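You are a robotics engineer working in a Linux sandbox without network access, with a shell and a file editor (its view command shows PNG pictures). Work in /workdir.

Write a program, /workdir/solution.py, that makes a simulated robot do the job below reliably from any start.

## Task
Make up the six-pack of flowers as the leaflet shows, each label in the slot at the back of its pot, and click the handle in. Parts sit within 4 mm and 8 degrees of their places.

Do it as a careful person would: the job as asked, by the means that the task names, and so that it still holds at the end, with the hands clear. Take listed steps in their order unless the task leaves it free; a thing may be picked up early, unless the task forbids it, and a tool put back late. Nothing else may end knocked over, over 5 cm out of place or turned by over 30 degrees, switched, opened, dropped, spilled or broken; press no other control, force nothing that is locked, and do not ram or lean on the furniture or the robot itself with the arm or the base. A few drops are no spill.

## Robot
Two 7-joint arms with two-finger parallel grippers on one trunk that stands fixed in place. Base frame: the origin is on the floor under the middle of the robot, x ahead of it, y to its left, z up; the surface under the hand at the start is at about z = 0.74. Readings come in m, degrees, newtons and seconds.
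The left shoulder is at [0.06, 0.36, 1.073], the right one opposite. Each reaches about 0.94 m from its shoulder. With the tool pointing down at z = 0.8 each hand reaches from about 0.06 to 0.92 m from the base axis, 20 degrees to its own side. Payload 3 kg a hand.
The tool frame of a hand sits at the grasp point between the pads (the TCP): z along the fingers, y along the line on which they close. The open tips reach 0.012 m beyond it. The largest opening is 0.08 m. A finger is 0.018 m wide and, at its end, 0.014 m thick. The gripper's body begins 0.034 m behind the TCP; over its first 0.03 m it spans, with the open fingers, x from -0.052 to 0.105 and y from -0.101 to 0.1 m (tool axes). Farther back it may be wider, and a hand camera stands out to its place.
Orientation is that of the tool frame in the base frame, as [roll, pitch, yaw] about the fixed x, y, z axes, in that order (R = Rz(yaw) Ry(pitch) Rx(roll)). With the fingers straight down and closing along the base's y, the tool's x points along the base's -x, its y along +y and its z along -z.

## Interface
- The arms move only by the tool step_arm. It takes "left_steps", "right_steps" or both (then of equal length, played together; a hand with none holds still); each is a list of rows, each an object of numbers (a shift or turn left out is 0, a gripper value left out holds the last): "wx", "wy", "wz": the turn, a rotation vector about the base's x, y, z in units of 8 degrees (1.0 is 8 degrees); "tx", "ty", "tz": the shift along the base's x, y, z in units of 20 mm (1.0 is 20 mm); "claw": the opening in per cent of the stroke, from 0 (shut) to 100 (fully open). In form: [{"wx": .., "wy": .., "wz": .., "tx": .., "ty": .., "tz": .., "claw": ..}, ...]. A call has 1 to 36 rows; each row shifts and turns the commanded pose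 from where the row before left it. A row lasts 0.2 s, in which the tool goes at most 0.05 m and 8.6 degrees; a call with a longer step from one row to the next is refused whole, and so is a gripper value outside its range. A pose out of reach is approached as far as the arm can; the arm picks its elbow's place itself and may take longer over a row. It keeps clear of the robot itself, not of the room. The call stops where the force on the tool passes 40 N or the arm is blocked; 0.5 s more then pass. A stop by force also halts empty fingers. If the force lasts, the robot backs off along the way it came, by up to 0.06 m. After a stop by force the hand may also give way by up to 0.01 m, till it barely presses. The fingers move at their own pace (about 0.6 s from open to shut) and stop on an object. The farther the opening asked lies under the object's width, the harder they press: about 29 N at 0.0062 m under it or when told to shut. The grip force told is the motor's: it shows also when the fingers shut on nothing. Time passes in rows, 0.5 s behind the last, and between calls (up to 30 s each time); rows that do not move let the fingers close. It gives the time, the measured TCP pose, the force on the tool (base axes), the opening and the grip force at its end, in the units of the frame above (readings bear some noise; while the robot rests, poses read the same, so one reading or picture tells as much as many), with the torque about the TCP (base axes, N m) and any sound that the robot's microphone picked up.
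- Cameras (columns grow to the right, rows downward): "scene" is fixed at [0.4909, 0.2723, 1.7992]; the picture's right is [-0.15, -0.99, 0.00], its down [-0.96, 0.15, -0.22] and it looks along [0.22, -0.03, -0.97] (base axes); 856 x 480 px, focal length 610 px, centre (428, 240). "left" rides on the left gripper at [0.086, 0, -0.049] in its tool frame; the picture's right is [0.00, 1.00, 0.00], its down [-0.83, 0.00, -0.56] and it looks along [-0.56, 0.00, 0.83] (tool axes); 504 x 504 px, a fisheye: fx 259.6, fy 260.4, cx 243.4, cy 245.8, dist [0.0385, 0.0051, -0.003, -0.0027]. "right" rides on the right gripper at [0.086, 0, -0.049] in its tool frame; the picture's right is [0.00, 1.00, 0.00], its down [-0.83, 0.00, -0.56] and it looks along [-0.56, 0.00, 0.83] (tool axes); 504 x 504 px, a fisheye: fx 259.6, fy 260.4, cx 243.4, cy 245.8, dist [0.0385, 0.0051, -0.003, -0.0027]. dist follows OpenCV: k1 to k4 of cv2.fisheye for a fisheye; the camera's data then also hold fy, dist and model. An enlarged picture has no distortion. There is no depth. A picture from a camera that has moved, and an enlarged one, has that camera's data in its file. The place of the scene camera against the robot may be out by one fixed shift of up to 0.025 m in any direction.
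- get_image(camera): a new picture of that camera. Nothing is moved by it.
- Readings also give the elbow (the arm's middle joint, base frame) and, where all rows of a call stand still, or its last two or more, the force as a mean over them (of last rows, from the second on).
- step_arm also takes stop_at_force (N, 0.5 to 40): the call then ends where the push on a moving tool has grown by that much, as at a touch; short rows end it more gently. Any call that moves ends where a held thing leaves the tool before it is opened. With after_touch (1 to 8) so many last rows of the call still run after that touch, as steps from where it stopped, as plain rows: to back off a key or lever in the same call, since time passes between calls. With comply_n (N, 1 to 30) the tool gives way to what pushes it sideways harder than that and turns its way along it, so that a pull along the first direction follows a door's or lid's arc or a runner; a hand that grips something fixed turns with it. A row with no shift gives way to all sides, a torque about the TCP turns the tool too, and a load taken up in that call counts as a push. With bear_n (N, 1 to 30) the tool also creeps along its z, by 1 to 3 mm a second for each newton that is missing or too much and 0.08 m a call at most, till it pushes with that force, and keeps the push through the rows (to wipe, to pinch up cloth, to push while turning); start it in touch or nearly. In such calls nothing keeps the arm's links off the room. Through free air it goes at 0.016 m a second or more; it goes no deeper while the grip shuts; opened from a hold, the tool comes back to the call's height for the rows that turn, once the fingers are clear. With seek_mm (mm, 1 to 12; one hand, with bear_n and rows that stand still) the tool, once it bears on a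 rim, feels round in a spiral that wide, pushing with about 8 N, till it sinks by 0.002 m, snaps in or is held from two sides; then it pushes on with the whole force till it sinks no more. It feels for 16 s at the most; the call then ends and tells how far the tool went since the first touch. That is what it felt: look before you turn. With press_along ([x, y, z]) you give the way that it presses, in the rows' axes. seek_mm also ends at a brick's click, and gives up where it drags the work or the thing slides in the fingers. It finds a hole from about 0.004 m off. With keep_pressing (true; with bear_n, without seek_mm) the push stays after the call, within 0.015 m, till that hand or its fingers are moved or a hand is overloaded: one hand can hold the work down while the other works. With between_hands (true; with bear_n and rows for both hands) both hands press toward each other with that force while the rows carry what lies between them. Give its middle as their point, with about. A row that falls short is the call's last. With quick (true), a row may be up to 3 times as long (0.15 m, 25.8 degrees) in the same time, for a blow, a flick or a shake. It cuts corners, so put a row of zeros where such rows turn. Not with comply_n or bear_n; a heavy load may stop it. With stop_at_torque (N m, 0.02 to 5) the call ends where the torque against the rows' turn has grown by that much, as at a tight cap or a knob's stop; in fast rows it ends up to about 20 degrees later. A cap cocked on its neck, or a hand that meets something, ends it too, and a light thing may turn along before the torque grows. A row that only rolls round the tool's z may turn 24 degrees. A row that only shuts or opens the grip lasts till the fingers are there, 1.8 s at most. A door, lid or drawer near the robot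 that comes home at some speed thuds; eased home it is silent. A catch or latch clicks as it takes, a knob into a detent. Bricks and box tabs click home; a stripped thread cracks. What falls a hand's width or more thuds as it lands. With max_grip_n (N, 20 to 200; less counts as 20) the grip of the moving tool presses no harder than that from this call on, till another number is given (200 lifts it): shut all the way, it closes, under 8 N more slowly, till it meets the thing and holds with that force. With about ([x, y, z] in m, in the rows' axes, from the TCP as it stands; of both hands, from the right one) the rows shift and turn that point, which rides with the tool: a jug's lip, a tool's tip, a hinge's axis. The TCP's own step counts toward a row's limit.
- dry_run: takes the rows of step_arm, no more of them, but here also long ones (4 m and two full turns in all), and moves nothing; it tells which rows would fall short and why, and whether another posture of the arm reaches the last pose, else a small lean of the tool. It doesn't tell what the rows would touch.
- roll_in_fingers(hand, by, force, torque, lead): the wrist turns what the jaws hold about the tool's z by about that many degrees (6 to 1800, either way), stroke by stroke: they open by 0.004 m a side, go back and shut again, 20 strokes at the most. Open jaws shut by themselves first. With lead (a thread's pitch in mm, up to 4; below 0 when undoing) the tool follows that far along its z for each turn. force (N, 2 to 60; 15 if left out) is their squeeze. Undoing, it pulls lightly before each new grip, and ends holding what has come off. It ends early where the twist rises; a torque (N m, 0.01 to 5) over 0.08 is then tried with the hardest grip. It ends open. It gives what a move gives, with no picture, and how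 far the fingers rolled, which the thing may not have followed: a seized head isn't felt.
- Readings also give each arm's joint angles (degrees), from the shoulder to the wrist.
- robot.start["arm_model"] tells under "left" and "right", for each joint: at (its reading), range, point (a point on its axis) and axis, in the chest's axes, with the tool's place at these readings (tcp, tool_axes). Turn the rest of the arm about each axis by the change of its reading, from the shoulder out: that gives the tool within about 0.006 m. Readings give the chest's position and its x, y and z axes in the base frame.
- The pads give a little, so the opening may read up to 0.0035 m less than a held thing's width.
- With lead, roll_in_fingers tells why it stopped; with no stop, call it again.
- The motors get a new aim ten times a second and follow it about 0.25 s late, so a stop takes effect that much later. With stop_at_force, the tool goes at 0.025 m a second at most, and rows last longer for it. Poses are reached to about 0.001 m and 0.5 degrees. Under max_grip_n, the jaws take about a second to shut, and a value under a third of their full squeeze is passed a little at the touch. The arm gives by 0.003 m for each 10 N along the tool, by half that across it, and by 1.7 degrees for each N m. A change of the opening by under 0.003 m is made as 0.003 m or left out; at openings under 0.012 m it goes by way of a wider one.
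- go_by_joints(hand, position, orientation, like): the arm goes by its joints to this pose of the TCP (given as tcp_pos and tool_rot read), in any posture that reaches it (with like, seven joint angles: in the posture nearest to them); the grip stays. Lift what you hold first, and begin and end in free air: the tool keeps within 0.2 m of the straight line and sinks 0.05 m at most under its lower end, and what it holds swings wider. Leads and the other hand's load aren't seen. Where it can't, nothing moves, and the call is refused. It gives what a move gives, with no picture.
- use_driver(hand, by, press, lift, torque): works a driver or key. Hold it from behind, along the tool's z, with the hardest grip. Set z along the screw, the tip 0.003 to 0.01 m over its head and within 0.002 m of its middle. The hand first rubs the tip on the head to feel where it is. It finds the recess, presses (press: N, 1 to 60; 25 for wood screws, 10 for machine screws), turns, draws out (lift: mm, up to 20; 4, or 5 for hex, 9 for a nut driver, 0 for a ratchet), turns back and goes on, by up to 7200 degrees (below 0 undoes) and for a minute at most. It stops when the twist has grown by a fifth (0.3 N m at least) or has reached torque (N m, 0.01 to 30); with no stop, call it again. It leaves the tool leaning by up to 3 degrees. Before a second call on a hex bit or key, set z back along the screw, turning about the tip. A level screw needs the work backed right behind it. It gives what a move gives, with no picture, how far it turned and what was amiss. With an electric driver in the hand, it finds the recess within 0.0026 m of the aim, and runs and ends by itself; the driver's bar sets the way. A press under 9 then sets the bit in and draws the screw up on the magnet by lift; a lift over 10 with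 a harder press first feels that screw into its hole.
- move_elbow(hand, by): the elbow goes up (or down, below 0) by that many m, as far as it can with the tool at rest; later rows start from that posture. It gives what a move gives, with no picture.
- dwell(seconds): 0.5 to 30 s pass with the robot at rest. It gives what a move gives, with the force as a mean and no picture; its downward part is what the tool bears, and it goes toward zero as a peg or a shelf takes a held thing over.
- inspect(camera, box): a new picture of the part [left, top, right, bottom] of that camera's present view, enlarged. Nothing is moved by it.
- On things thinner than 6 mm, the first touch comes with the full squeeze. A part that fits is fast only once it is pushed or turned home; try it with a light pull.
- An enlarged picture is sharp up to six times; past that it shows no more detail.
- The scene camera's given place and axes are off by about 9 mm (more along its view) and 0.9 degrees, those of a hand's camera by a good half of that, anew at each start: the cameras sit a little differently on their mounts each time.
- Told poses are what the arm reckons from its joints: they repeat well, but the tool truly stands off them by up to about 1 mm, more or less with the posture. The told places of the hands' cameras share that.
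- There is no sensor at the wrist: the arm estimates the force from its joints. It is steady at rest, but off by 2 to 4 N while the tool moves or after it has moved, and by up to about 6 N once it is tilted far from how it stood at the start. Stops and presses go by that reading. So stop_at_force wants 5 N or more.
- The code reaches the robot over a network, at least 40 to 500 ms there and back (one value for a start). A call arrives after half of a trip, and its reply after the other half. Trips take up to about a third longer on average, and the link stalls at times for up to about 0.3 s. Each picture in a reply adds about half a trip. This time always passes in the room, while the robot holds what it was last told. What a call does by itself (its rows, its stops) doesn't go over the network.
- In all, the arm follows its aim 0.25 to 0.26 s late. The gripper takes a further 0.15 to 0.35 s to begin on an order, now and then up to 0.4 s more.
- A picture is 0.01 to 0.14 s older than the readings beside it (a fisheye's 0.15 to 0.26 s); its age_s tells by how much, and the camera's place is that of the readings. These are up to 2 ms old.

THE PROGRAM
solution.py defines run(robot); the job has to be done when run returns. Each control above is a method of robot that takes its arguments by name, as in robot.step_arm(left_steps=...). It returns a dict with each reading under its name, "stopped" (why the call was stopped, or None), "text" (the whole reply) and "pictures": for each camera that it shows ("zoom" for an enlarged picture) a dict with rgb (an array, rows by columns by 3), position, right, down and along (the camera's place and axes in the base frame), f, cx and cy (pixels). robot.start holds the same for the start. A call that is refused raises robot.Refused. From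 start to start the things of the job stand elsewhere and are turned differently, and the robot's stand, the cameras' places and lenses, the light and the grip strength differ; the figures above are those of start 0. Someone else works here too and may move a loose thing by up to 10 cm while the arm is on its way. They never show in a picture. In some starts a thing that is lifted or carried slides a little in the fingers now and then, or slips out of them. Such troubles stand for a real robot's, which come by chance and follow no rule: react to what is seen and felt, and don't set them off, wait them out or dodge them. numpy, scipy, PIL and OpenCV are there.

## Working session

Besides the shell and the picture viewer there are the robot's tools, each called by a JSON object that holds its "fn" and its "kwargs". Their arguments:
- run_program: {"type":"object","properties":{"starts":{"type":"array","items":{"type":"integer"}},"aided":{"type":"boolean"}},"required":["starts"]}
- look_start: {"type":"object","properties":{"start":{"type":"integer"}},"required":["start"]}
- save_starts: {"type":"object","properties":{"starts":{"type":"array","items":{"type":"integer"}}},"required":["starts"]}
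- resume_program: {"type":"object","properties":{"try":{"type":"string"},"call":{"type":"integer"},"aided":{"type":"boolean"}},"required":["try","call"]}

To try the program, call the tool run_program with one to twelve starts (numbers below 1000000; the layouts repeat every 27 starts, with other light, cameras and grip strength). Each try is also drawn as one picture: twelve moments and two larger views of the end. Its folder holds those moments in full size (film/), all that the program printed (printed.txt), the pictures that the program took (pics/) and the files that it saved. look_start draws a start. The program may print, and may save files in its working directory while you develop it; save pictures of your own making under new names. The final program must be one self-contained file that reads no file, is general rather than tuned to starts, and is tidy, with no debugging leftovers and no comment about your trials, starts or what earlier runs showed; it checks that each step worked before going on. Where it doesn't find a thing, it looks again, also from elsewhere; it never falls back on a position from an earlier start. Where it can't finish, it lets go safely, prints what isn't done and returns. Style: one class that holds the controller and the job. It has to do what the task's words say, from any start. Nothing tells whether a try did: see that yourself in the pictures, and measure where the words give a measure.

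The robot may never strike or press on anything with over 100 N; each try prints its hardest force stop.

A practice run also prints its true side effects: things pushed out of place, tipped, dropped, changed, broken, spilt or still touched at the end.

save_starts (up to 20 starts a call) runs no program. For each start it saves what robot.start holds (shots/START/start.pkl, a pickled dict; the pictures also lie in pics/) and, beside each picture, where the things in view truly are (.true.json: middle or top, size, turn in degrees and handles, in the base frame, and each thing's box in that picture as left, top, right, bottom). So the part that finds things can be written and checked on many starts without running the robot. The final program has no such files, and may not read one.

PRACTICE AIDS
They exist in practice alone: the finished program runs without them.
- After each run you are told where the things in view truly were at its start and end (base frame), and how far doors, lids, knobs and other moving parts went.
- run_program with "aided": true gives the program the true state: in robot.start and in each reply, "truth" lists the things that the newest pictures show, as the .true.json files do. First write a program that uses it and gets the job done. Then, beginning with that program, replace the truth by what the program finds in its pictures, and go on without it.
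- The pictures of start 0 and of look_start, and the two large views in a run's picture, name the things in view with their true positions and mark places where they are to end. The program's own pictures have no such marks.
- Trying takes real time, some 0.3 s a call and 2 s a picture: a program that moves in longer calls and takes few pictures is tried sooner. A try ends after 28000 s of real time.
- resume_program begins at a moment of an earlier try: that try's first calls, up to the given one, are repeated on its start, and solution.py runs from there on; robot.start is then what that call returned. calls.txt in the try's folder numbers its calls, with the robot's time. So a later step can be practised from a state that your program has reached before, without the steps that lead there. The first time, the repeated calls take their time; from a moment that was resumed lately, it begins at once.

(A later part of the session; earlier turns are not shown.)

```bash
cd /workdir && cat src/c_parts.py src/d_arm.py
```

```text
def both_ends(edges):
    return np.vstack([edges, placed(flat(0, 0, 0, 180), edges)])


def rounded_square(half, z):
    side = np.array([[half, -0.77 * half, z], [half, 0.77 * half, z], [0.93 * half, 0.93 * half, z]]) * MM
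    return np.vstack([side @ turn("z", angle).T for angle in (0, 90, 180, 270)])


def rounded(box, radius):
    """Points on the corners of a box whose edges are rounded."""
    ways = np.array([(x, y, z) for x in range(3) for y in range(3) for z in range(3)][1:], float)
    ways = np.unique((ways / norm(ways, axis=1, keepdims=True)).round(6), axis=0)
    signs = np.array([(x, y, z) for x in (-1, 1) for y in (-1, 1) for z in (-1, 1)])[:, None]
    return (box.mean(0) + signs * ((box[1] - box[0]) / 2 + radius * (ways - 1))).reshape(-1, 3)


def boxes(*spans):
    """Boxes as low and high corners, from their spans along x, y and z in millimetres."""
    return np.sort(np.array(spans, float), axis=2).transpose(0, 2, 1) * MM


# The parts' own axes: origin under the middle, x to the back, y to the left.
LUGS = both_ends(np.vstack([outline(oblong(9.4, 4.4, 0, 117), 36, DARKER, 3, 0.2),
                            outline([(16, 111), (16, 127), (-16, 127), (-16, 111)], 36, ANY, 6, 0.2, False)]))
CARRIER = np.vstack([outline(oblong(70, 106), 36, DARKER), outline(oblong(75, 111), 36, ANY, 9), LUGS])
ROWS = (("purple", "yellow", "red"), ("pink", "orange", "white"))
HOLES = {colour: (x, y) for row, x in zip(ROWS, (36, -36)) for colour, y in zip(row, (-72, 0, 72))}
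DECK_HOLES = np.vstack([outline(oblong(23.2, 23.2, *hole), 4, ANY, 8, 0.2) for hole in HOLES.values()])
DECK = np.vstack([outline(oblong(69, 105), 4, ANY, 12), DECK_HOLES])
DECK_CORNERS = np.c_[oblong(0.069, 0.105), np.zeros(4)]
POT_LIP = np.vstack([rounded_square(26, 56), rounded_square(26, 51.7)])
POT_CUP = np.vstack([rounded_square(24.2, 52), rounded_square(19.2, 0)])
POT_RIM = outline(oblong(26, 26), 56, DARKER, 6, 0.18)
SLOT = flat(16.2 * MM, 0, 51 * MM)
SLOT_EDGES = np.vstack([outline(oblong(3.4, 8.5), 0, LIGHTER, 1.5, 0.15), outline(oblong(1.3, 6.1), 0, DARKER, 1.5, 0.2)])
POT_MOUTH = np.vstack([outline(oblong(24, 24), 56, DARKER, 4, 0.15), placed(SLOT, SLOT_EDGES[::2])])
BLOOM = np.array([-4, 0, 99]) * MM
POT_MIDDLE = flat(0, 0, 0.03)
LYING = frame((-0.03, 0, 0.0188), turn("y", 82.2))  # a pot on its side with its plant along x, from the spot under it
BLOCK = np.array([(x, y, z) for x, y in oblong(40, 85) for z in (0, 24)]) * MM
BLOCK_TOP = outline(oblong(40, 85), 24, DARKER, 8)
BLOCK_SLOTS = [flat(x * MM, y * MM, 5 * MM) for x in (-24, 24) for y in (55, 0, -55)]
STAKE, HEAD = (np.array([(x, side * y, z) for x in (-0.8, 0.8) for side in (1, -1) for y, z in profile]) * MM
               for profile in (((2.5, 0), (5.6, 7), (5.6, 40)), ((5.6, 40), (12, 44), (12, 68), (10, 70))))
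HEAD_FACE = np.array([(0, y, z) for y in (-7, -3.5, 0, 3.5, 7) for z in (48, 52, 56, 60, 64)]) * MM
HANDLE_TOP = outline(oblong(9, 121), 149, GREENER, 6)
HANDLE_ENDS = np.array([(0, 117, 0), (0, -117, 0)]) * MM
HUES = {"red": 2, "orange": 20, "yellow": 46, "purple": 264, "pink": 334}
DECK_SEAT, POT_SEAT, HANDLE_SEAT, SOCKET_TOP, SLOT_DEPTH = 0.029, 0.005, 0.005, 0.036, 0.022
GRIP_WIDTHS = {"deck": 0.0245, "pot": 0.052, "label": 0.001, "handle": 0.0175}
PLAN_LIMIT = 40.0  # the most that a plan for the pots may cost, counted in moves

# How free a pose is in a fit: of a thing that stands on the table, one that is propped up, and one in the hand.
LEVEL = (0.005, 0.005, 1e-4, 1e-4, 1e-4, 0.15)
STEADY = (0.002, 0.002, 1e-4, 1e-4, 1e-4, 0.004)
PROPPED = (0.005, 0.005, 0.002, 0.01, 0.01, 0.1)
FREE = (0.005, 0.005, 0.005, 0.1, 0.1, 0.1)
TUMBLED = (0.006, 0.006, 0.008, 0.3, 0.3, 0.3)
SLOT_SLACK = (0.003, 0.003, 0.0003, 0.001, 0.001, 0.05)
HELD_LABEL = (0.001, 0.0005, 0.0001, 0.001, 0.003, 0.003)
SET_LABEL = (0.0005, 0.001, 0.003, 0.05, 0.02, 0.02)
HELD_HANDLE = (0.003, 0.001, 0.002, 0.02, 0.02, 0.01)
IN_PADS = (0.002, 0.0005, 0.002, 0.003, 0.02, 0.005)
YAWS, QUARTERS = np.arange(-60, 61, 3), (0, 90, -90, 180)
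SCANS = {"carrier": (CARRIER, 0, LEVEL), "deck": (DECK, 0.016, PROPPED),
         "block": (BLOCK_TOP, 0, LEVEL), "handle": (HANDLE_TOP, HANDLE_SEAT, LEVEL)}
# The share of its edges that a part must show where it is expected; searching, it must show more.
LEAST_SHARE = {"carrier": 0.35, "deck": 0.4, "block": 0.4, "handle": 0.4, "pot": 0.35, "slot": 0.6, "label": 0.4}
STRAY_SHARE = {"deck": 0.55, "handle": 0.5, "label": 0.5}
SURE_SHARE = {"carrier": 0.65, "deck": 0.55, "block": 0.5, "handle": 0.45, "pot": 0.35}

# Rough bodies, for keeping clear of things and for telling what hides what.
BODIES = {
    "pot": boxes([(-26, 26), (-26, 26), (0, 56)], [(-22, 14), (-18, 18), (56, 103)]),
    "carrier": boxes([(-75, 75), (-111, 111), (0, 36)], [(-16, 16), (-127, 127), (0, 36)]),
    "deck": boxes(*[[x, (-105, 105), (0, 4)] for x in ((-69, -59), (-13, 13), (59, 69))],
                  *[[(-69, 69), y, (0, 4)] for y in ((-105, -95), (-49, -23), (23, 49), (95, 105))]),
    "block": boxes([(-40, 40), (-85, 85), (0, 24)]),
    "labels": boxes([(-25, -20), (-67, 67), (24, 75)], [(23, 28), (-67, 67), (24, 75)]),
    "handle": boxes([(-9, 9), (-121, 121), (138, 149)], [(-9, 9), (113, 121), (0, 138)], [(-9, 9), (-121, -113), (0, 138)]),
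    "label": boxes([(-0.2, 0.2), (-4.5, 4.5), (1.5, 42)], [(-0.2, 0.2), (-11, 11), (42, 69)]),
    "stand": boxes([(-25, 25), (-140, 140), (-5, 18)]),
}
HANDLE_PARTS = [rounded(box, 2.2 * MM) for box in BODIES["handle"]]


def hand_body(opening):
    half = opening / MM / 2
    fingers = [[(-9.5, 9.5), (side * half, side * (half + thick)), z]
               for side in (1, -1) for thick, z in ((14.5, (-6.5, 12)), (20, (-15, -6.5)), (26, (-34, -15)))]
    palm = [[(-thick, thick), (-102, 102), z] for thick, z in ((19.5, (-45, -34)), (24, (-70, -45)), (30, (-100, -70)))]
    return boxes(*palm, [(-52, 0), (-16, 16), (-85, -49)], [(20, 105), (-22, 22), (-85, -47)],
                 [(-45, 45), (-45, 45), (-220, -95)], *fingers)


CAMERA_BOX = 4


def skin(body):
    """Points over the tops and halfway down the sides of a body's boxes."""
    points = []
    for low, high in body:
        xs, ys = (np.linspace(a, b, int((b - a) / 0.013) + 2) for a, b in zip(low[:2], high[:2]))
        points += [(x, y, z) for x in xs for y in ys for z in (high[2], (low[2] + high[2]) / 2)
                   if z == high[2] or x in xs[[0, -1]] or y in ys[[0, -1]]]
    return np.array(points)


SKINS = {kind: skin(body) for kind, body in BODIES.items()}
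SKINS["pot"] = np.vstack([skin(BODIES["pot"][:1]), rounded_square(19.2, 0)]
                         + [ring((BLOOM[0], 0, z * MM), radius * MM) for radius, z in ((14, 72), (14, 86), (8, 93), (8, 102))])


def kind_of(name):
    return "pot" if name in HOLES else name.split()[-1]


def fallen(pot):
    return pot[2, 2] < 0.99 or pot[2, 3] > TABLE + 0.012


def span(grip):
    """How wide a pot is between the pads of a grip."""
    return 2 * (POT_LIP @ grip[:3, 1]).max()


def headroom(pose, body):
    """How far a body's lowest corner is above the table."""
    return (body * pose[2, :3]).min(1).sum(1).min() + pose[2, 3] - TABLE


def clearances(pose, body, points):
    """How far each point is from a body, up to 2 cm."""
    local, room = carry(inv(pose), points), np.full(len(points), 0.02)
    close = np.flatnonzero(((local > body.min((0, 1)) - 0.02) & (local < body.max((0, 1)) + 0.02)).all(1))
    beyond = np.maximum(np.maximum(body[:, :1] - local[close], local[close] - body[:, 1:]), 0)
    room[close] = np.minimum(np.sqrt((beyond ** 2).sum(-1).min(0)), 0.02)
    return room


def tightness(room):
    """The cost of passing a thing with so little room, counted in moves."""
    return np.where(room > 0.0003, 5 * np.exp(-room / 0.0025), np.inf)


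def near_edge(spot):
    """The cost of setting a pot down near the table's front edge, counted in moves."""
    return 8 * max(0.69 - spot[0, 3], 0)


def lean_and_spin(hand, pose):
    """A tool's orientation as a lean (rotation vector) after a spin, counted about the middle of the wrist's range."""
    axis = np.cross(-UP, pose[:3, 2])
    lean = axis / max(norm(axis), 1e-9) * np.arccos(np.clip(-pose[2, 2], -1, 1))
    spin = heading(Rotation.from_rotvec(-lean).as_matrix() @ pose[:3, :3] @ DOWN)
    return lean, wrap(spin + 70 * SIDE[hand]) - 70 * SIDE[hand]


def wrist_of(hand, pose):
    """Where the wrist is from the shoulder, for a pose of the tool."""
    axis = pose[:3, 2]
    arm = pose[:3, 3] - 0.2074 * axis - SHOULDER[hand]
    across = arm - arm @ axis * axis
    return arm - 0.088 * across / norm(across)


def forearm_pitch(wrist):
    """The angle from the vertical of the line from the elbow down to the wrist."""
    return np.arccos(-wrist[2] / norm(wrist)) - np.arccos(min(1.273 * norm(wrist) + 0.0606 / norm(wrist), 1))


def wrist_balls(hand, pose):
    """The middles of two balls that hold the wrist and the forearm's fork, which bulges toward the other arm."""
    axis, wrist = pose[:3, 2], wrist_of(hand, pose)
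    flange, pitch = pose[:3, 3] - 0.2074 * axis, forearm_pitch(wrist) - 0.21
    outward = (flange - SHOULDER[hand] - wrist) / 0.088
    forearm = np.r_[np.sin(pitch) * wrist[:2] / norm(wrist[:2]), -np.cos(pitch)]
    across = forearm - forearm @ axis * axis + (max(-forearm @ outward, 0) + 0.2) * outward
    across /= norm(across)
    return flange - 0.088 * across + np.outer((0, 0.075 * SIDE[hand]), np.cross(axis, across))


def brushing(distance):
    """The cost of a thing so far from the middle of a wrist ball, counted in moves."""
    return np.minimum(4 * np.exp((0.058 - distance) / 0.008), 12)


def stretch(hand, pose):
    """The share of its length that the arm needs for a pose of its tool; over 1 where it can't take the pose."""
    wrist = wrist_of(hand, pose)
    share = norm(wrist) / 0.7185
    if not 0.35 < share < 1:
        return 2.0
    twist = lean_and_spin(hand, pose)[1] - np.degrees(np.arctan2(wrist[1], wrist[0])) + 57 * SIDE[hand]
    bend = np.arctan2(pose[:2, 2] @ wrist[:2] / norm(wrist[:2]), -pose[2, 2]) - forearm_pitch(wrist)
    return share if abs(twist) < 156 and np.degrees(bend) < 16 else 2.0


def cramped(hand, pose):
    """Whether a pose needs the upper arm nearly upright, where the shoulder may swing right round."""
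    wrist = wrist_of(hand, pose)
    return np.hypot(norm(wrist[:2]) - 0.15, wrist[2] - 0.29) < 0.393


def strain(hand, pose, opening, points):
    """The cost of a hand's pose among some things, counted in moves."""
    if pose[2, 2] > -0.45 or stretch(hand, pose) > 0.995:
        return np.inf
    return tightness(clearances(pose, hand_body(opening), points).min() - 0.001) + brushing(cdist(wrist_balls(hand, pose), points).min())


def pot_grips():
    """Tool poses in a pot's axes, with their costs; the first quarter come from the front.

    The hand leans away from the plant, so that the palm passes it, and has its camera on top.
    """
    grips = []
    for side in QUARTERS:
        for lean, cost in ((20, 0.4), (25, 0.1), (30, 0), (35, 0.02), (40, 0.06), (45, 0.12), (50, 0.25), (55, 0.5)):
            palm_edge = 19.5 * np.cos(np.radians(lean)) - 34 * np.sin(np.radians(lean))
            least = max(palm_edge + 11 + 4 * np.cos(np.radians(side)), 7)
            for further, height in ((0, 55), (0, 59), (6, 55), (6, 59), (19, 55)):
                ahead = min(least + further, 26 if further > 6 else 23)
                pose = flat(0, 0, 0, side) @ frame((-ahead * MM, 0, height * MM), hand_axes(180, lean))
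                grips.append((pose, cost + 0.15 * (height > 55) + 0.2 * (side != 0) + 0.04 * (ahead - least)))
    return grips


def rough_grips():
    """Tool poses all round a pot that may lie any way, with their costs; they come in sets, one for each of ROLLS.

    Pads that meet the pot askew roll it about square to themselves, so that it is then held as by the first set.
    """
    grips, palm = [], hand_body(0.08)[:CAMERA_BOX + 1]
    for roll, spin, lean, ahead, height in product(ROLLS, (0, 180), (30, 45, 55, 65, 80, 95, 110, 130, 155), (4, 12, 20, 26), (53, 36, 20)):
        pose = flat(0, 0, 0, roll) @ frame((-ahead * MM, 0, height * MM), hand_axes(spin, lean))
        cost = abs(wrap(roll, 90)) / 12 + 0.03 * (ahead + 53 - height) + 2 ** ((ahead - 17 - height / 6) / 3)
        grips.append((pose, cost + 3 * tightness(clearances(pose, palm, SKINS["pot"]).min() - 0.004) if cost < 6 else np.inf))
    return grips


ROLLS = range(0, 360, 15)
POT_GRIPS, ROUGH_GRIPS = pot_grips(), rough_grips()
FRONT_GRIPS, SQUARE_GRIPS = POT_GRIPS[:len(POT_GRIPS) // 4], ROUGH_GRIPS[:len(ROUGH_GRIPS) // len(ROLLS)]
# The leans let the hand's camera see past the deck's end, and past the handle's bar to both legs' ends.
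DECK_GRIP = frame((0, 0.003, 0.006), hand_axes(-90, 18, 90))
HANDLE_GRIP = frame((0, 0, 0.1435), hand_axes(-90, 25))
LABEL_GRIPS = [frame((0, 0, (73 + 0.07 * lean) * MM), hand_axes(-90, lean, -90)) for lean in range(0, 40, 5)]


# For parts that have slipped out of the hand: a part lying flat, from the spot under its middle, with its head along x.
FLAT = {"deck": np.eye(4), "label": frame((-0.035, 0, 0.0008), turn("y", 90)), "handle": frame((-0.075, 0, 0.009), turn("y", 90))}
HALF_TURN = flat(0, 0, 0, 180)
LIFTS = {"deck": (0.004, 0.018, 0.034), "label": (0, 0.022, 0.04, 0.061), "handle": (0.005, 0.03, 0.06, 0.09)}
# Pinches from above: the place from the spot, the spin, and the part's width there; the first two leave its head free.
PINCHES = {"deck": [],
           "label": [(-15, 0, 0, 11), (-4, 0, 0, 11), (22, 0, 0, 24), (-15, 0, 180, 11), (-4, 0, 180, 11), (22, 0, 180, 24)],
           "handle": [(x, y, spin, 8) for x, spin in ((-10, 0), (-10, 180), (35, 0), (35, 180)) for y in (117, -117)]
           + [(68.5, y, spin, 11) for y in (0, 60, -60) for spin in (90, -90)]}
PINCHES = {kind: [(inv(FLAT[kind]) @ frame((x * MM, y * MM, 0.009 if kind == "label" else 0.015), hand_axes(spin)), width * MM)
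                  for x, y, spin, width in pinches] for kind, pinches in PINCHES.items()}
# Shut fingertips on a flat label, from the spot under it, each with its cost.
PRESSES = [(flat(x * MM, 0, 0.0016, spin) @ frame(rotation=hand_axes(180, lean)) @ frame((0.009 * np.sign(lean), 0, -0.012)),
            abs(x) / 20 + abs(lean) / 40 + abs(wrap(spin - 90, 180)) / 90)
           for x, spin, lean in product((0, 20, -20), range(0, 360, 30), (0, 20, 40, -20))]


def flat_outline(name):
    """The outline of a part that lies flat, as seen from above."""
    if name == "deck":
        return DECK
    if name == "handle":
        side, top, tint = [(63, 113), (-75, 113), (-75, 121), (74, 121)], 16, GREENER
    else:
        hue = HUES.get(name.split()[0])
        side, top = [(-35, 2.5), (-28, 5.6), (5, 5.6), (9, 12), (35, 12)], 1.6
        tint = LIGHTER if hue is None else 0.8 * np.cos(np.radians(hue - np.array([0, 120, 240])))
    return outline([(x, -y) for x, y in side] + side[::-1], top, tint, 6, 0.2)


def above(grasp, height):
    """Where a leaning hand comes from: above the grasp and a little behind it, in the plane between its pads."""
    way = UP - 0.3 * grasp[:3, 2] * (1, 1, 0)
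    return shifted(grasp, height * (way - way @ grasp[:3, 1] * grasp[:3, 1]))


def hidden(view, points, bodies):
    """Which points lie behind any of some bodies (each a pose and its boxes), as a view has them."""
    behind = np.zeros(len(points), bool)
    for pose, body in bodies:
        eye = carry(inv(pose), view["pose"][:3, 3])
        grown = body + np.array([-1.5, 1.5])[:, None] * MM
        crossings = (grown[:, :, None] - eye) / (carry(inv(pose), points) - eye + 1e-12)
        enter, leave = crossings.min(1).max(-1), crossings.max(1).min(-1)
        behind |= ((enter < leave) & (enter > 0) & (enter < 0.97)).any(0)
    return behind


def colour_of(tint):
    """The flower colour that a tint is, or None."""
    hue, saturation, value = cv2.cvtColor(np.float32([[tint]]), cv2.COLOR_RGB2HSV)[0, 0]
    if saturation < 0.22:
        return "white" if value > 0.4 else None
    colour = min(HUES, key=lambda name: abs(wrap(hue - HUES[name])))
    return colour if abs(wrap(hue - HUES[colour])) < 22 and value > (0.12 if colour == "purple" else 0.25) else None


def pot_edges(view, pose):
    eye = carry(inv(pose), view["pose"][:3, 3])
    into_mouth = view["f"] / norm(eye) > 1500 and eye[2] > 0.1 and pose[2, 2] > 0.95
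    rows = [POT_MOUTH] if into_mouth else []
    for part, other in ((POT_LIP, POT_CUP), (POT_CUP, POT_LIP)):
        edges = silhouette(view, pose, part, GREYER if into_mouth else DARKER, 0.003)
        hull = cv2.convexHull(project(view, carry(pose, other)).astype(np.float32))
        pixels = project(view, carry(pose, edges[:, :3])).tolist()
        rows.append(edges[[k for k, pixel in enumerate(pixels) if cv2.pointPolygonTest(hull, pixel, False) < 0]])
    return np.vstack(rows)


def block_edges(view, pose):
    edges = silhouette(view, pose, BLOCK, BROWNER, 0.006)
    return edges[~hidden(view, carry(pose, edges[:, :3]), [(pose, BODIES["labels"])])]


def handle_edges(view, pose):
    rows = []
    for k, part in enumerate(HANDLE_PARTS):
        edges = silhouette(view, pose, part, GREENER, 0.002)
        edges = edges[(edges[:, 2] < 0.025) | (np.arange(len(edges)) % 3 == 0)]
        rows.append(edges[~hidden(view, carry(pose, edges[:, :3]), [(pose, np.delete(BODIES["handle"], k, 0))])])
    edges = np.vstack(rows)
    edges = edges[(edges[:, 2] > 0.146) | (abs(edges[:, 1]) < 0.11) | (edges[:, 2] < 0.134)]
    return edges[norm(carry(inv(view["pose"]) @ pose, edges[:, :3]), axis=1) > 0.08]


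def label_edges(view, pose):
    stake, head = (silhouette(view, pose, part, ANY, 0.0015) for part in (STAKE, HEAD))
    edges = np.vstack([stake[stake[:, 2] < 0.0395], head[head[:, 2] > 0.0405]])
    potted = pose[2, 2] > 0.95 and pose[2, 3] > TABLE + 0.028
    return edges[carry(pose, edges[:, :3])[:, 2] > TABLE + POT_SEAT + SLOT[2, 3]] if potted else edges


EDGES = {"pot": pot_edges, "block": block_edges, "handle": handle_edges, "label": label_edges,
         "carrier": lambda view, pose: CARRIER, "deck": lambda view, pose: DECK, "slot": lambda view, pose: SLOT_EDGES}


def commonest_colour(view, points):
    """The flower colour that most of some points have, or None."""
    colours = [colour_of(tint) for tint in tints(view, points)]
    colour = max(HOLES, key=colours.count)
    return colour if colours.count(colour) > len(colours) / 2 else None


def flower_on(view, pot):
    """The colour of the flower, if a black pot with one stands at a pose."""
    red, green, blue = np.median(tints(view, carry(pot, POT_RIM[:, :3] * (0.93, 0.93, 1))), axis=0)
    if max(red, green, blue) > 0.55 or red - blue > 0.08:
        return None
    petals = np.vstack([ring(BLOOM, 0.005), ring(BLOOM, 0.008)])
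    colours = [commonest_colour(view, carry(pot @ flat(0, 0, 0, quarter), petals)) for quarter in QUARTERS]
    # Seen from the side, the table behind a flower would pass for white petals.
    from_above = view["pose"][2, 3] - pot[2, 3] > 0.85 * gap(view["pose"], pot)
    return next((colour for colour in colours if colour in HUES), "white" if "white" in colours and from_above else None)


def coloured_like(view, name, pose):
    """Whether a part at a pose has that part's colour."""
    if kind_of(name) == "label":
        return commonest_colour(view, carry(pose, HEAD_FACE)) == name.split()[0]
    if name not in ("block", "handle"):
        return True
    points = carry(pose, SCANS[name][0][:, :3] * ((0.8, 0.9, 1) if name == "block" else (0.4, 0.9, 0.985)))
    red, green, blue = tints(view, points)[inside(view, project(view, points))].T
    fitting = (red > 1.2 * green) & (green > blue) if name == "block" else green > 1.3 * red
    return fitting.sum() >= 0.6 * len(fitting)


def bare(view, spot):
    """Whether a view shows the table's own colour all round a spot."""
    points = np.vstack([ring(spot, 0.02), ring(spot, 0.04)])
    red, _, blue = tints(view, points).T + 1e-3
    return np.mean(inside(view, project(view, points)) & (abs(np.log(blue / red) + 0.05) < 0.1) & (red > 0.45)) > 0.85


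def black_patch(views, centre, radius, height, front):
    """How black, and where, the blackest pot-sized patch is that no pot or hand explains, at a height and behind a front."""
    shares = 0
    for view in views:
        grid, colours, shown = plan_view(view, np.r_[centre[:2], TABLE + height], radius, 0.003)
        dark = [body for name, body in view["bodies"].items() if name in HOLES or name in SIDE]
        explained = hidden(view, 2 * grid.reshape(-1, 3) - view["pose"][:3, 3], dark).reshape(shown.shape)
        red, green, blue = (colours / view["white"]).transpose(2, 0, 1)
        black = shown & ~explained & (green < 0.42) & (abs(red - blue) < 0.08) & (abs(green - blue) < 0.07) & (grid[..., 0] > front)
        shares = shares + cv2.GaussianBlur(black / len(views), (0, 0), 5, borderType=cv2.BORDER_CONSTANT)
    return shares.max(), grid.reshape(-1, 3)[shares.argmax()]


def without(view, names):
    return {**view, "bodies": {name: body for name, body in view["bodies"].items() if name not in names}}


def backed(pose, distance):
    return pose @ flat(0, 0, -distance)


def between(hand, start, goal, pace):
    """The poses on the straight way to a goal, a row apart."""
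    a, b = (np.r_[pose[:3, 3], *lean_and_spin(hand, pose)] for pose in (start, goal))
    angle = np.degrees(norm(b[3:6] - a[3:6])) + abs(b[6] - a[6])
    return [frame(at[:3], Rotation.from_rotvec(at[3:6]).as_matrix() @ turn("z", at[6]) @ DOWN)
            for at in np.linspace(a, b, 1 + int(np.ceil(max(gap(start, goal) / pace, angle / 7.5, 1))))[1:]]


def reachable(hand, pose):
    """A pose in free air, drawn toward the shoulder or away from it as far as the arm needs."""
    way = (pose[:3, 3] - SHOULDER[hand]) * (1, 1, 0)
    drawn = (shifted(pose, sign * share * way) for share in np.arange(0, 0.8, 0.005) for sign in (-1, 1))
    return next((other for other in drawn if stretch(hand, other) < 0.995 and not cramped(hand, other)), pose)


def raised(pose, height):
    return shifted(pose, max(height - pose[2, 3], 0) * UP)


def near(place, pose, distance, degrees):
    return pose is not None and gap(place, pose) < distance and norm(rotvec(place[:3, :3].T @ pose[:3, :3])) < degrees



class SixPack:
    """The controller of both arms and the job.

    A step that can't be finished raises RuntimeError; a move in which a hand loses its load raises InterruptedError.
    """

    def __init__(self, robot):
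        self.robot = robot
        self.now = dict(robot.start)
        self.lens = {hand: robot.start["pictures"][hand] for hand in SIDE}
        self.mount = {hand: inv(self.tool(hand)) @ self.camera_pose(self.lens[hand]) for hand in SIDE}
        self.fix = {hand: np.eye(4) for hand in SIDE}  # a camera's true place against its told one
        self.white = {}                                # the table's colour in each camera
        self.at = {}                                   # where things are
        self.held = {}                                 # what a hand holds, and its pose in the tool's axes
        self.taken_from = {}                           # where a hand took what it holds
        self.span = {}                                 # how wide that is between the pads
        self.stray = set()                             # the parts that have slipped out of a hand
        self.ground = []                               # spots of the table where a pot may be set aside
        self.slots = {}                                # each label's place in the block
        self.done = []
        self.working = None
        self.chance = np.random.default_rng(0)

    # Moving

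    def tool(self, hand):
        return frame(self.now[hand + "_tcp_pos"], turn("xyz", self.now[hand + "_tool_rot"]))

    def width(self, hand):
        return self.now[hand + "_grip_width"]

    def play(self, hand, rows, **options):
        self.now.update(self.robot.step_arm(**{hand + "_steps": rows}, **options))
        return not self.now["stopped"]

    def move(self, hand, *goals, pace=0.035, opening=None, **options):
        """Goes through poses on straight lines; tells whether the last was reached."""
        path = [self.tool(hand)]
        for goal in goals:
            path += between(hand, path[-1], goal, pace)
        steps = [np.r_[(b[:3, 3] - a[:3, 3]) / 0.02, rotvec(b[:3, :3] @ a[:3, :3].T) / 8] for a, b in zip(path, path[1:])]
        rows = [dict(zip(("tx", "ty", "tz", "wx", "wy", "wz"), step.tolist())) for step in steps] + [{}]
        if opening is not None:
            rows[0]["claw"] = opening / 0.0008
        played = all(self.play(hand, rows[k:k + 36], **options) for k in range(0, len(rows), 36))
        if hand in self.held and ("left the tool" in str(self.now["stopped"]) or self.width(hand) < 0.65 * self.span[hand] - 0.002):
            raise InterruptedError(hand)
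        return played and near(goals[-1], self.tool(hand), 0.006, 3)

    def rise(self, hand, height, **options):
        return self.move(hand, shifted(self.tool(hand), height * UP), **options)

    def travel(self, hand, goal, height=0.92, **options):
        """Clears the other hand away, then crosses over to a pose."""
        if hand != self.working:
            self.park(OTHER[hand])
        self.working = hand
        return self.cross(hand, goal, height, **options)

    def cross(self, hand, goal, least_height, **options):
        """Rises till the hand and its load clear the things, crosses over and comes down to a pose."""
        self.mend_posture(hand)
        start, points, bodies = self.tool(hand), self.obstacles(), [(np.eye(4), hand_body(0.08))]
        if hand in self.held:
            bodies.append((self.held[hand][1], BODIES[kind_of(self.held[hand][0])]))
        for height in np.arange(least_height, 1.07, 0.02):
            corners = start, raised(start, height), raised(goal, height), goal
            up, over, down = ([reachable(hand, pose) for pose in between(hand, a, b, 0.03)] for a, b in zip(corners, corners[1:]))
            if all((clearances(pose @ offset, body, points) > 0.015).all() for pose in up[-1:] + over for offset, body in bodies):
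                break
        arrived = self.move(hand, *up, *over, *down[:-1], goal, pace=0.045, **options)
        return arrived or (not self.now["stopped"] and self.move(hand, goal, stop_at_force=10))

    def mend_posture(self, hand):
        """Keeps the upper arm leaning forward and the elbow up, so that the shoulder never comes to its end."""
        angles = self.now[hand + "_joint angles"]
        if angles[1] < 5:
            pose = reachable(hand, raised(self.tool(hand), 1.02))
            self.rise(hand, pose[2, 3] - self.tool(hand)[2, 3])
            orientation = Rotation.from_matrix(pose[:3, :3]).as_euler("xyz", degrees=True)
            with suppress(self.robot.Refused):
                self.now.update(self.robot.go_by_joints(hand=hand, position=pose[:3, 3].tolist(), orientation=orientation.tolist(),
                                                        like=[10, 15, 0, 110, 0, 60, angles[6]]))
        elif abs(angles[2]) > 40:
            self.now.update(self.robot.move_elbow(hand=hand, by=0.2))

    def park(self, hand):
        axes = self.tool(hand)[:3, :3] if hand in self.held else hand_axes(-140 * SIDE[hand], 10)
        home = reachable(hand, frame((0.64, 0.04 + 0.56 * SIDE[hand], 1.06 if hand in self.held else 0.98), axes))
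        if gap(home, self.tool(hand)) > 0.02:
            self.cross(hand, home, 0.95)

    def claw(self, hand, opening, **options):
        self.play(hand, [{"claw": opening / 0.0008}], **options)
        return self.width(hand)

    def grasp(self, hand, name, pose, force, width=None, leeway=0.004, short=0.0):
        """Comes down on a part, or on what it lies on, and shuts the fingers; backs off if the part isn't between them."""
        start, opening, width = self.tool(hand), self.width(hand), width or GRIP_WIDTHS[kind_of(name)]
        if self.move(hand, pose, stop_at_force=7) or gap(pose, self.tool(hand)) < short:
            if abs(self.claw(hand, 0, max_grip_n=force) - width) < leeway and self.width(hand) > 0.0001:
                # The pads centre the part and square it to themselves.
                off = inv(self.tool(hand)) @ pose
                squared = frame(off[:3, 3] * (1, 0, 1), turn("y", rotvec(off[:3, :3])[1]))
                self.taken_from[hand], self.span[hand] = self.at.pop(name), width
                self.held[hand] = name, squared @ inv(pose) @ self.taken_from[hand]
                return True
            self.claw(hand, opening)
        self.move(hand, start, pace=0.015)
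        return False

    def load(self, hand):
        """Where the thing in a hand is."""
        return self.tool(hand) @ self.held[hand][1]

    def tool_for(self, hand, place):
        """The tool's pose that puts the thing in a hand at a place."""
        return place @ inv(self.held[hand][1])

    def release(self, hand, opening):
        self.claw(hand, opening)
        self.at[self.held[hand][0]] = self.load(hand)
        del self.held[hand]
```

```bash
cd /workdir && cat src/e_plan.py
```

```text
    # Planning the pots' moves

    def obstacles(self, *but):
        skins = [carry(pose, SKINS[kind_of(name)]) for name, pose in self.at.items() if name not in but]
        return np.vstack([np.zeros((0, 3))] + skins)

    def seat(self, colour):
        return self.at["carrier"] @ flat(HOLES[colour][0] * MM, HOLES[colour][1] * MM, POT_SEAT)

    def grip_costs(self, place, grips, fixed, pots=()):
        """What each grip of each hand on a pot at a place costs: among the fixed things, and by each pot that may stand near."""
        base, crowding = np.full((2, len(grips)), np.inf), np.zeros((len(pots), 2, len(grips)), np.float32)
        distances, blooms = np.array([gap(place, pot) for pot in pots]), np.reshape([carry(pot, BLOOM) for pot in pots], (-1, 3))
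        close = np.flatnonzero(distances < 0.22)
        points = np.reshape([carry(pots[k], SKINS["pot"]) for k in close], (-1, 3))
        for g, (grip, cost) in enumerate(grips):
            grasp = place @ grip
            if grasp[2, 2] > -0.3 or cost == np.inf or min(shares := [stretch(hand, grasp) for hand in SIDE]) > 0.997:
                continue
            hand_boxes = hand_body(span(grip) + (0.009 if fallen(place) else 0.004))
            cost += 3 * abs(grasp[2, 1])
            cost += tightness(min(clearances(grasp, hand_boxes, fixed).min(), headroom(grasp, hand_boxes) - 0.003))
            if np.isfinite(cost) and len(close):
                crowding[close, :, g] = tightness(clearances(grasp, hand_boxes, points).reshape(len(close), -1).min(1))[:, None]
            for h, hand in enumerate(SIDE):
                if np.isfinite(cost) and shares[h] <= 0.997:
                    balls = wrist_balls(hand, grasp)
                    nearest = min(cdist(balls, fixed).min(), balls[:, 2].min() - TABLE)
                    base[h, g] = cost + 40 * max(shares[h] - 0.985, 0) + brushing(nearest)
                    crowding[:, h, g] += brushing(cdist(balls, blooms).min(0) - 0.008)
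        crowding[distances < 0.055] = np.inf
        return base, crowding

    def free_spots(self):
        points = self.obstacles(*HOLES)[:, :2]
        return [flat(x, y, TABLE, 0.5 * np.degrees(np.arctan2(min(y - 0.36, 0), x)))
                for x, y in self.ground if norm(points - (x, y), axis=1).min() > 0.045]

    def plan_pots(self):
        """The cheapest found order of moves that fills the rows in turn, as far as that goes.

        Pots that stand in the way are set aside, and the right hand passes on those that the left can't reach.
        """
        loose = [colour for colour in HOLES if colour not in self.done]
        spots = self.free_spots()
        spots += [spot @ flat(0, 0, 0, 90 * quarters) for spot in spots[::3]
                  for quarters in {round(heading(self.at[colour]) / 90) for colour in loose} - {0}]
        places = [self.seat(colour) for colour in HOLES] + [self.at[colour] for colour in loose] + spots
        fixed, first_spot = self.obstacles(*HOLES), len(HOLES) + len(loose)
        base, crowding = map(np.array, zip(*[self.grip_costs(place, POT_GRIPS, fixed, places) for place in places]))
        spans = np.array([[gap(a, b) for a in places] for b in places])
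        crowding[first_spot:][spans[first_spot:] < 0.08] = np.inf
        crowding[:len(HOLES), :len(HOLES)] = 0
        base[:len(HOLES), 1], base[:len(HOLES), :, len(FRONT_GRIPS):] = np.inf, np.inf
        base[first_spot:] += np.array([near_edge(spot) for spot in places[first_spot:]])[:, None, None]
        known = {}

        def move_costs(k, state):
            """The costs of taking pot k to each place by each hand, and on from each place to its hole."""
            if (k, state) not in known:
                costs = base + crowding[:, state[:k] + state[k + 1:]].sum(1)
                there = 1 + spans[state[k], :, None] + (costs + costs[state[k]]).min(2)
                there[[p for p in range(first_spot) if p != k]] = np.inf
                known[k, state] = there, 1 + spans[k] + (costs + costs[k]).min((1, 2))
            return known[k, state]

        chance, best, stuck = self.chance, (PLAN_LIMIT * len(loose), None), set(loose)
        for attempt in range(4000):
            if attempt >= 800 and best[0] < PLAN_LIMIT:
                break
            state = tuple(len(HOLES) + loose.index(colour) if colour in loose else k for k, colour in enumerate(HOLES))
            total, moves, whim = 0.0, [], chance.choice([0.3, 1.0, 3.0])
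            while (left := [k for k in range(len(HOLES)) if state[k] != k]) and total + len(left) < min(best[0], PLAN_LIMIT):
                options = []
                for k in left:
                    there, onward = move_costs(k, state)
                    there = there.min(1)
                    if k // 3 == left[0] // 3:
                        through = (there + onward)[first_spot:]
                        options += [(there[k], k, k), (through.min(), k, first_spot + through.argmin())]
                    close = np.exp(-spans[[state[other] for other in left if other != k]] / 0.1).sum(0)
                    aside = (there + close + 2 * chance.random(len(there)))[first_spot:]
                    options.append((aside.min() + (4 if state[k] >= first_spot else 1), k, first_spot + aside.argmin()))
                _, k, place = min(options, key=lambda option: option[0] + chance.exponential(whim))
                costs = move_costs(k, state)[0][place]
                moves.append(partial(self.move_pot, list(HOLES)[k], list(SIDE)[costs.argmin()], None if place == k else places[place]))
                total, state = total + costs.min(), state[:k] + (place,) + state[k + 1:]
                if total < PLAN_LIMIT:
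                    stuck.discard(list(HOLES)[k])
                if place == k and (score := total + PLAN_LIMIT * (len(left) - 1)) < best[0]:
                    best = score, moves[:]
        return self.plan_loosening(stuck) or best[1] or self.plan_loosening(loose)

    def best_carry(self, colour, hand, places):
        """The cheapest way for a hand to take a pot to one of some places (None for its hole), each with a cost of its own.

        Returns the cost, the place, the grip as it is taken and the grip as it then holds the pot.
        """
        pot, fixed, h = self.at[colour], self.obstacles(colour), list(SIDE).index(hand)
        choices = [(FRONT_GRIPS,) * 2] if places[0][0] is None else [(POT_GRIPS,) * 2, (ROUGH_GRIPS, SQUARE_GRIPS)]
        for grips, holds in choices[-1:] if fallen(pot) else choices:
            taking = self.grip_costs(pot, grips, fixed)[0][h].reshape(-1, len(holds))
            holds = [(grip, cost + taken) for (grip, cost), taken in zip(holds, taking.min(0))]
            costs = np.array([cost + (self.grip_costs(place, holds, fixed) if place is not None else
                                      self.grip_costs(self.seat(colour), holds, self.obstacles(colour, *set(self.done) - {"deck"})))[0][h]
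                              for place, cost in places])
            if np.isfinite(costs.min()):
                p, g = np.unravel_index(costs.argmin(), costs.shape)
                return costs.min(), places[p][0], grips[taking[:, g].argmin() * len(holds) + g][0], holds[g][0]
        return np.inf, None, None, None

    def roomy(self, colour, place):
        return clearances(place, BODIES["pot"], self.obstacles(colour)).min() > 0.019

    def spare_spots(self, colour):
        return [(spot, near_edge(spot) + 3 * gap(spot, self.at["carrier"])) for spot in self.free_spots() if self.roomy(colour, spot)]

    def carries(self, colour, places):
        """The ways, each a cost and a step, in which the hands can take a pot to one of some places."""
        ways = [(hand, *self.best_carry(colour, hand, places)) for hand in SIDE if places]
        return [(cost, partial(self.move_pot, colour, hand, place)) for hand, cost, place, _, _ in ways if np.isfinite(cost)]

    def pushes(self, colour):
        """The ways, each a cost and a step, in which shut fingertips can push a fallen pot to where it can be taken."""
        pot, fixed, shut, ways = self.at[colour], self.obstacles(colour), hand_body(0), []
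        own, middle = carry(pot, SKINS["pot"]), (pot @ POT_MIDDLE)[:3, 3]
        for way in ring((0, 0, 0), 1, 16):
            end = flat(*(middle + 0.06 * way)[:2], TABLE, np.degrees(np.arctan2(pot[1, 2], pot[0, 2]))) @ LYING
            if way @ pot[:3, 2] < -0.5 or cdist([end[:2, 3]], self.ground).min() > 0.05 or min(
                    clearances(shifted(pot, far * way), BODIES["pot"][:1], fixed).min() for far in (0.03, 0.06)) < 0.002:
                continue
            later = min(self.grip_costs(end, ROUGH_GRIPS, fixed)[0].min(), 20) + near_edge(end)
            for hand, spin, lean, (along, lift) in product(SIDE, range(0, 360, 30), (0, 20, 40), ((30, 10), (30, 20), (50, 22), (50, 30))):
                aim = carry(pot, (0, 0, along * MM)) + lift * MM * UP
                touch = frame(aim, hand_axes(spin, lean, np.degrees(np.arctan2(*(aim - SHOULDER[hand])[1::-1]))))
                starts = (shifted(touch, -back * way) for back in np.arange(0.035, 0.07, 0.005))
                start = next((pose for pose in starts if clearances(pose, shut, own).min() > 0.004), None)
                if start is not None:
                    path = [start, touch, shifted(touch, 0.025 * way)]
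                    if all(stretch(hand, pose) < 0.995 for pose in path):
                        room = min(min(clearances(pose, shut, fixed).min(), headroom(pose, shut)) for pose in path)
                        wrist = min(cdist(wrist_balls(hand, pose), fixed).min() for pose in path)
                        cost = later + 2 * tightness(room - 0.002) + brushing(wrist) + (lift + lean) / 30
                        ways.append((cost, partial(self.push_pot, hand, start, path[-1])))
        return [way for way in ways if np.isfinite(way[0])]

    def plan_recovery(self, colour):
        """A step, as a plan, that stands a fallen pot up, or lays or pushes it to a better place, or takes a neighbour away."""
        spots, fixed = self.spare_spots(colour), self.obstacles(colour)
        ways = self.carries(colour, spots)
        if not any(cost < 8 for cost, _ in ways):
            beds = [(spot @ flat(0, 0, 0, yaw) @ LYING, spot, cost) for spot, cost in spots[::2] for yaw in (180, 120, -120)]
            ways += self.carries(colour, [(bed, 3 + cost + sum(self.grip_costs(end, SQUARE_GRIPS, fixed)[0] for end in (bed, spot)).min())
                                          for bed, spot, cost in beds if self.roomy(colour, bed)])
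        if not any(cost < 14 for cost, _ in ways):
            ways += [(cost + 10, step) for cost, step in self.pushes(colour)]
            far = [(spot, 18 + cost) for spot, cost in spots if gap(spot, self.at[colour]) > 0.2]
            for other in set(HOLES) - {colour, *self.done}:
                if (distance := gap(self.at[other], self.at[colour])) < 0.17:
                    ways += [(cost + 40 * distance, step) for cost, step in self.carries(other, far)]
        return [min(ways, key=lambda way: way[0])[1]] if ways else None

    def plan_loosening(self, loose):
        """A step, as a plan, that sets aside one of the pots that are too hemmed in for a square grip."""
        ways = [way for colour in loose if self.grip_costs(self.at[colour], FRONT_GRIPS, self.obstacles(colour))[0].min() > 4
                for way in self.carries(colour, [(spot, cost) for spot, cost in self.spare_spots(colour)
                                                 if min(gap(spot, self.at[other]) for other in HOLES) > 0.11])]
        return [min(ways, key=lambda way: way[0])[1]] if ways else None

    # Planning for the other parts, once they have slipped out of the hand

    def pinches(self, name, pose, hands=SIDE, count=None):
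        """The ways to pinch a part at a pose from above: each a cost, a hand, the pinch's number, its grip and its width."""
        points = self.obstacles(name)
        points = points[(points[:, 2] > (pose @ inv(FLAT[kind_of(name)]))[2, 3] + 0.002) | (points[:, 2] > TABLE + 0.1)]
        return [(strain(hand, pose @ grip, width + 0.008, points) + 3 * abs((pose @ grip)[2, 1]), hand, k, grip, width)
                for hand in hands for k, (grip, width) in enumerate(PINCHES[kind_of(name)][:count])]

    def passing_cost(self, name, pose):
        return min(way[0] for way in self.pinches(name, pose, ["right"], 2))

    def beds(self, name):
        """Where a part may lie flat so that the right hand can pinch it, each with a cost."""
        points = self.obstacles(name) * (1, 1, 0) + TABLE * UP
        poses = [flat(x, y, TABLE, yaw) @ FLAT[kind_of(name)] for x, y in self.ground[::2] for yaw in range(0, 360, 45)]
        return [(pose, self.passing_cost(name, pose) + near_edge(pose @ inv(FLAT[kind_of(name)])))
                for pose in poses if clearances(pose, BODIES[kind_of(name)], points).min() > 0.019]

    def drags(self, name):
        """The ways, each a cost and a step, to slide a flat label under shut fingertips to where it can be pinched."""
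        lying = self.at[name] @ inv(FLAT["label"])
        spot, points = flat(*lying[:3, 3], heading(lying)), self.obstacles(name)
        points, ways = points[points[:, 2] > spot[2, 3] + 0.002], []
        presses = [(hand, press, cost + strain(hand, spot @ press, 0, points)) for hand in SIDE for press, cost in PRESSES]
        presses = sorted((press for press in presses if np.isfinite(press[2])), key=lambda press: press[2])[:40]
        for way, far, yaw in product(ring((0, 0, 0), 1, 12), (0.04, 0.08, 0.13), (0, 45, -45, 90, -90)):
            path = [shifted(spot @ flat(0, 0, 0, yaw * share ** 2), far * share * way) for share in (0.25, 0.5, 0.75, 1)]
            end = flat(*path[-1][:2, 3], TABLE, heading(path[-1]))
            if cdist([end[:2, 3]], self.ground).min() < 0.03 and (later := self.passing_cost(name, end @ FLAT["label"])) < 3:
                for hand, press, cost in presses:
                    if np.isfinite(passing := max(strain(hand, pose @ press, 0, points) for pose in path)):
                        ways.append((cost + passing + later + near_edge(end) + 5 * far + abs(yaw) / 180,
                                     partial(self.drag_label, name, hand, press, [inv(spot) @ pose for pose in path])))
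                        break
        return ways

    def plan_regain(self, name, grips):
        """The next step toward the left hand holding a stray part by one of some grips."""
        pose, kind, points, ways = self.at[name], kind_of(name), self.obstacles(name, "empty deck"), []
        for turned, grip in product((pose, pose @ HALF_TURN), grips):
            if kind == "deck" and turned[1, 1] > -0.7:
                ways.append((-turned[1, 1], partial(self.take_stray, name, turned, "left", grip)))
            elif headroom(turned @ grip, hand_body(0.03)) > 0.002:
                ways.append((strain("left", turned @ grip, GRIP_WIDTHS[kind] + 0.012, points), partial(self.take_stray, name, turned, "left", grip)))
        for cost, hand, k, grip, width in sorted(self.pinches(name, pose), key=lambda way: way[0])[:8]:
            if hand == "right" and k < 2:
                ways.append((cost + 2, partial(self.pass_stray, name, grip, width, grips)))
            elif cost < 8 and min([way[0] for way in ways], default=np.inf) > cost + 6:
                ways += [(cost + 6 + later + strain(hand, bed @ grip, width, points), partial(self.lay_stray, name, hand, grip, width, bed))
                         for bed, later in self.beds(name)]
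        if kind == "label" and min([way[0] for way in ways], default=np.inf) > 4:
            ways += [(cost + 4, step) for cost, step in self.drags(name)]
        cost, step = min(ways, key=lambda way: way[0], default=(np.inf, None))
        if cost == np.inf:
            raise RuntimeError(f"the {name} has slipped to where the fingers don't get at it")
        return step

    def meeting(self, name, grips):
        """Where the right hand holds its load out to the left one: the part's pose, that pose as the left has it, and the grip."""
        points, ways = self.obstacles(), []
        for (x, y), tilt, yaw in product(self.ground[::2], (35, 50), (60, 90, 120)):
            pose = flat(x, y, TABLE + 0.1, yaw) @ frame(rotation=turn("y", -tilt)) @ FLAT[kind_of(name)]
            holding = strain("right", self.tool_for("right", pose), 0.03, points) + 20 * near_edge(pose @ inv(FLAT[kind_of(name)]))
            if holding < 9 and clearances(pose, BODIES[kind_of(name)], points).min() > 0.019:
                for turned in (pose, pose @ HALF_TURN):
                    reach = max(stretch("right", self.tool_for("right", pose)), stretch("left", turned @ grips[0]))
                    cost = holding + strain("left", turned @ grips[0], 0.04, points) + abs(yaw - 90) / 60 + reach - (turned @ grips[0])[2, 2] * -1
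                    ways.append((cost, pose, turned))
        cost, pose, turned = min(ways, key=lambda way: way[0], default=(np.inf, None, None))
        if cost == np.inf:
            raise RuntimeError(f"the {name} can't be passed from hand to hand")
        return pose, turned
```

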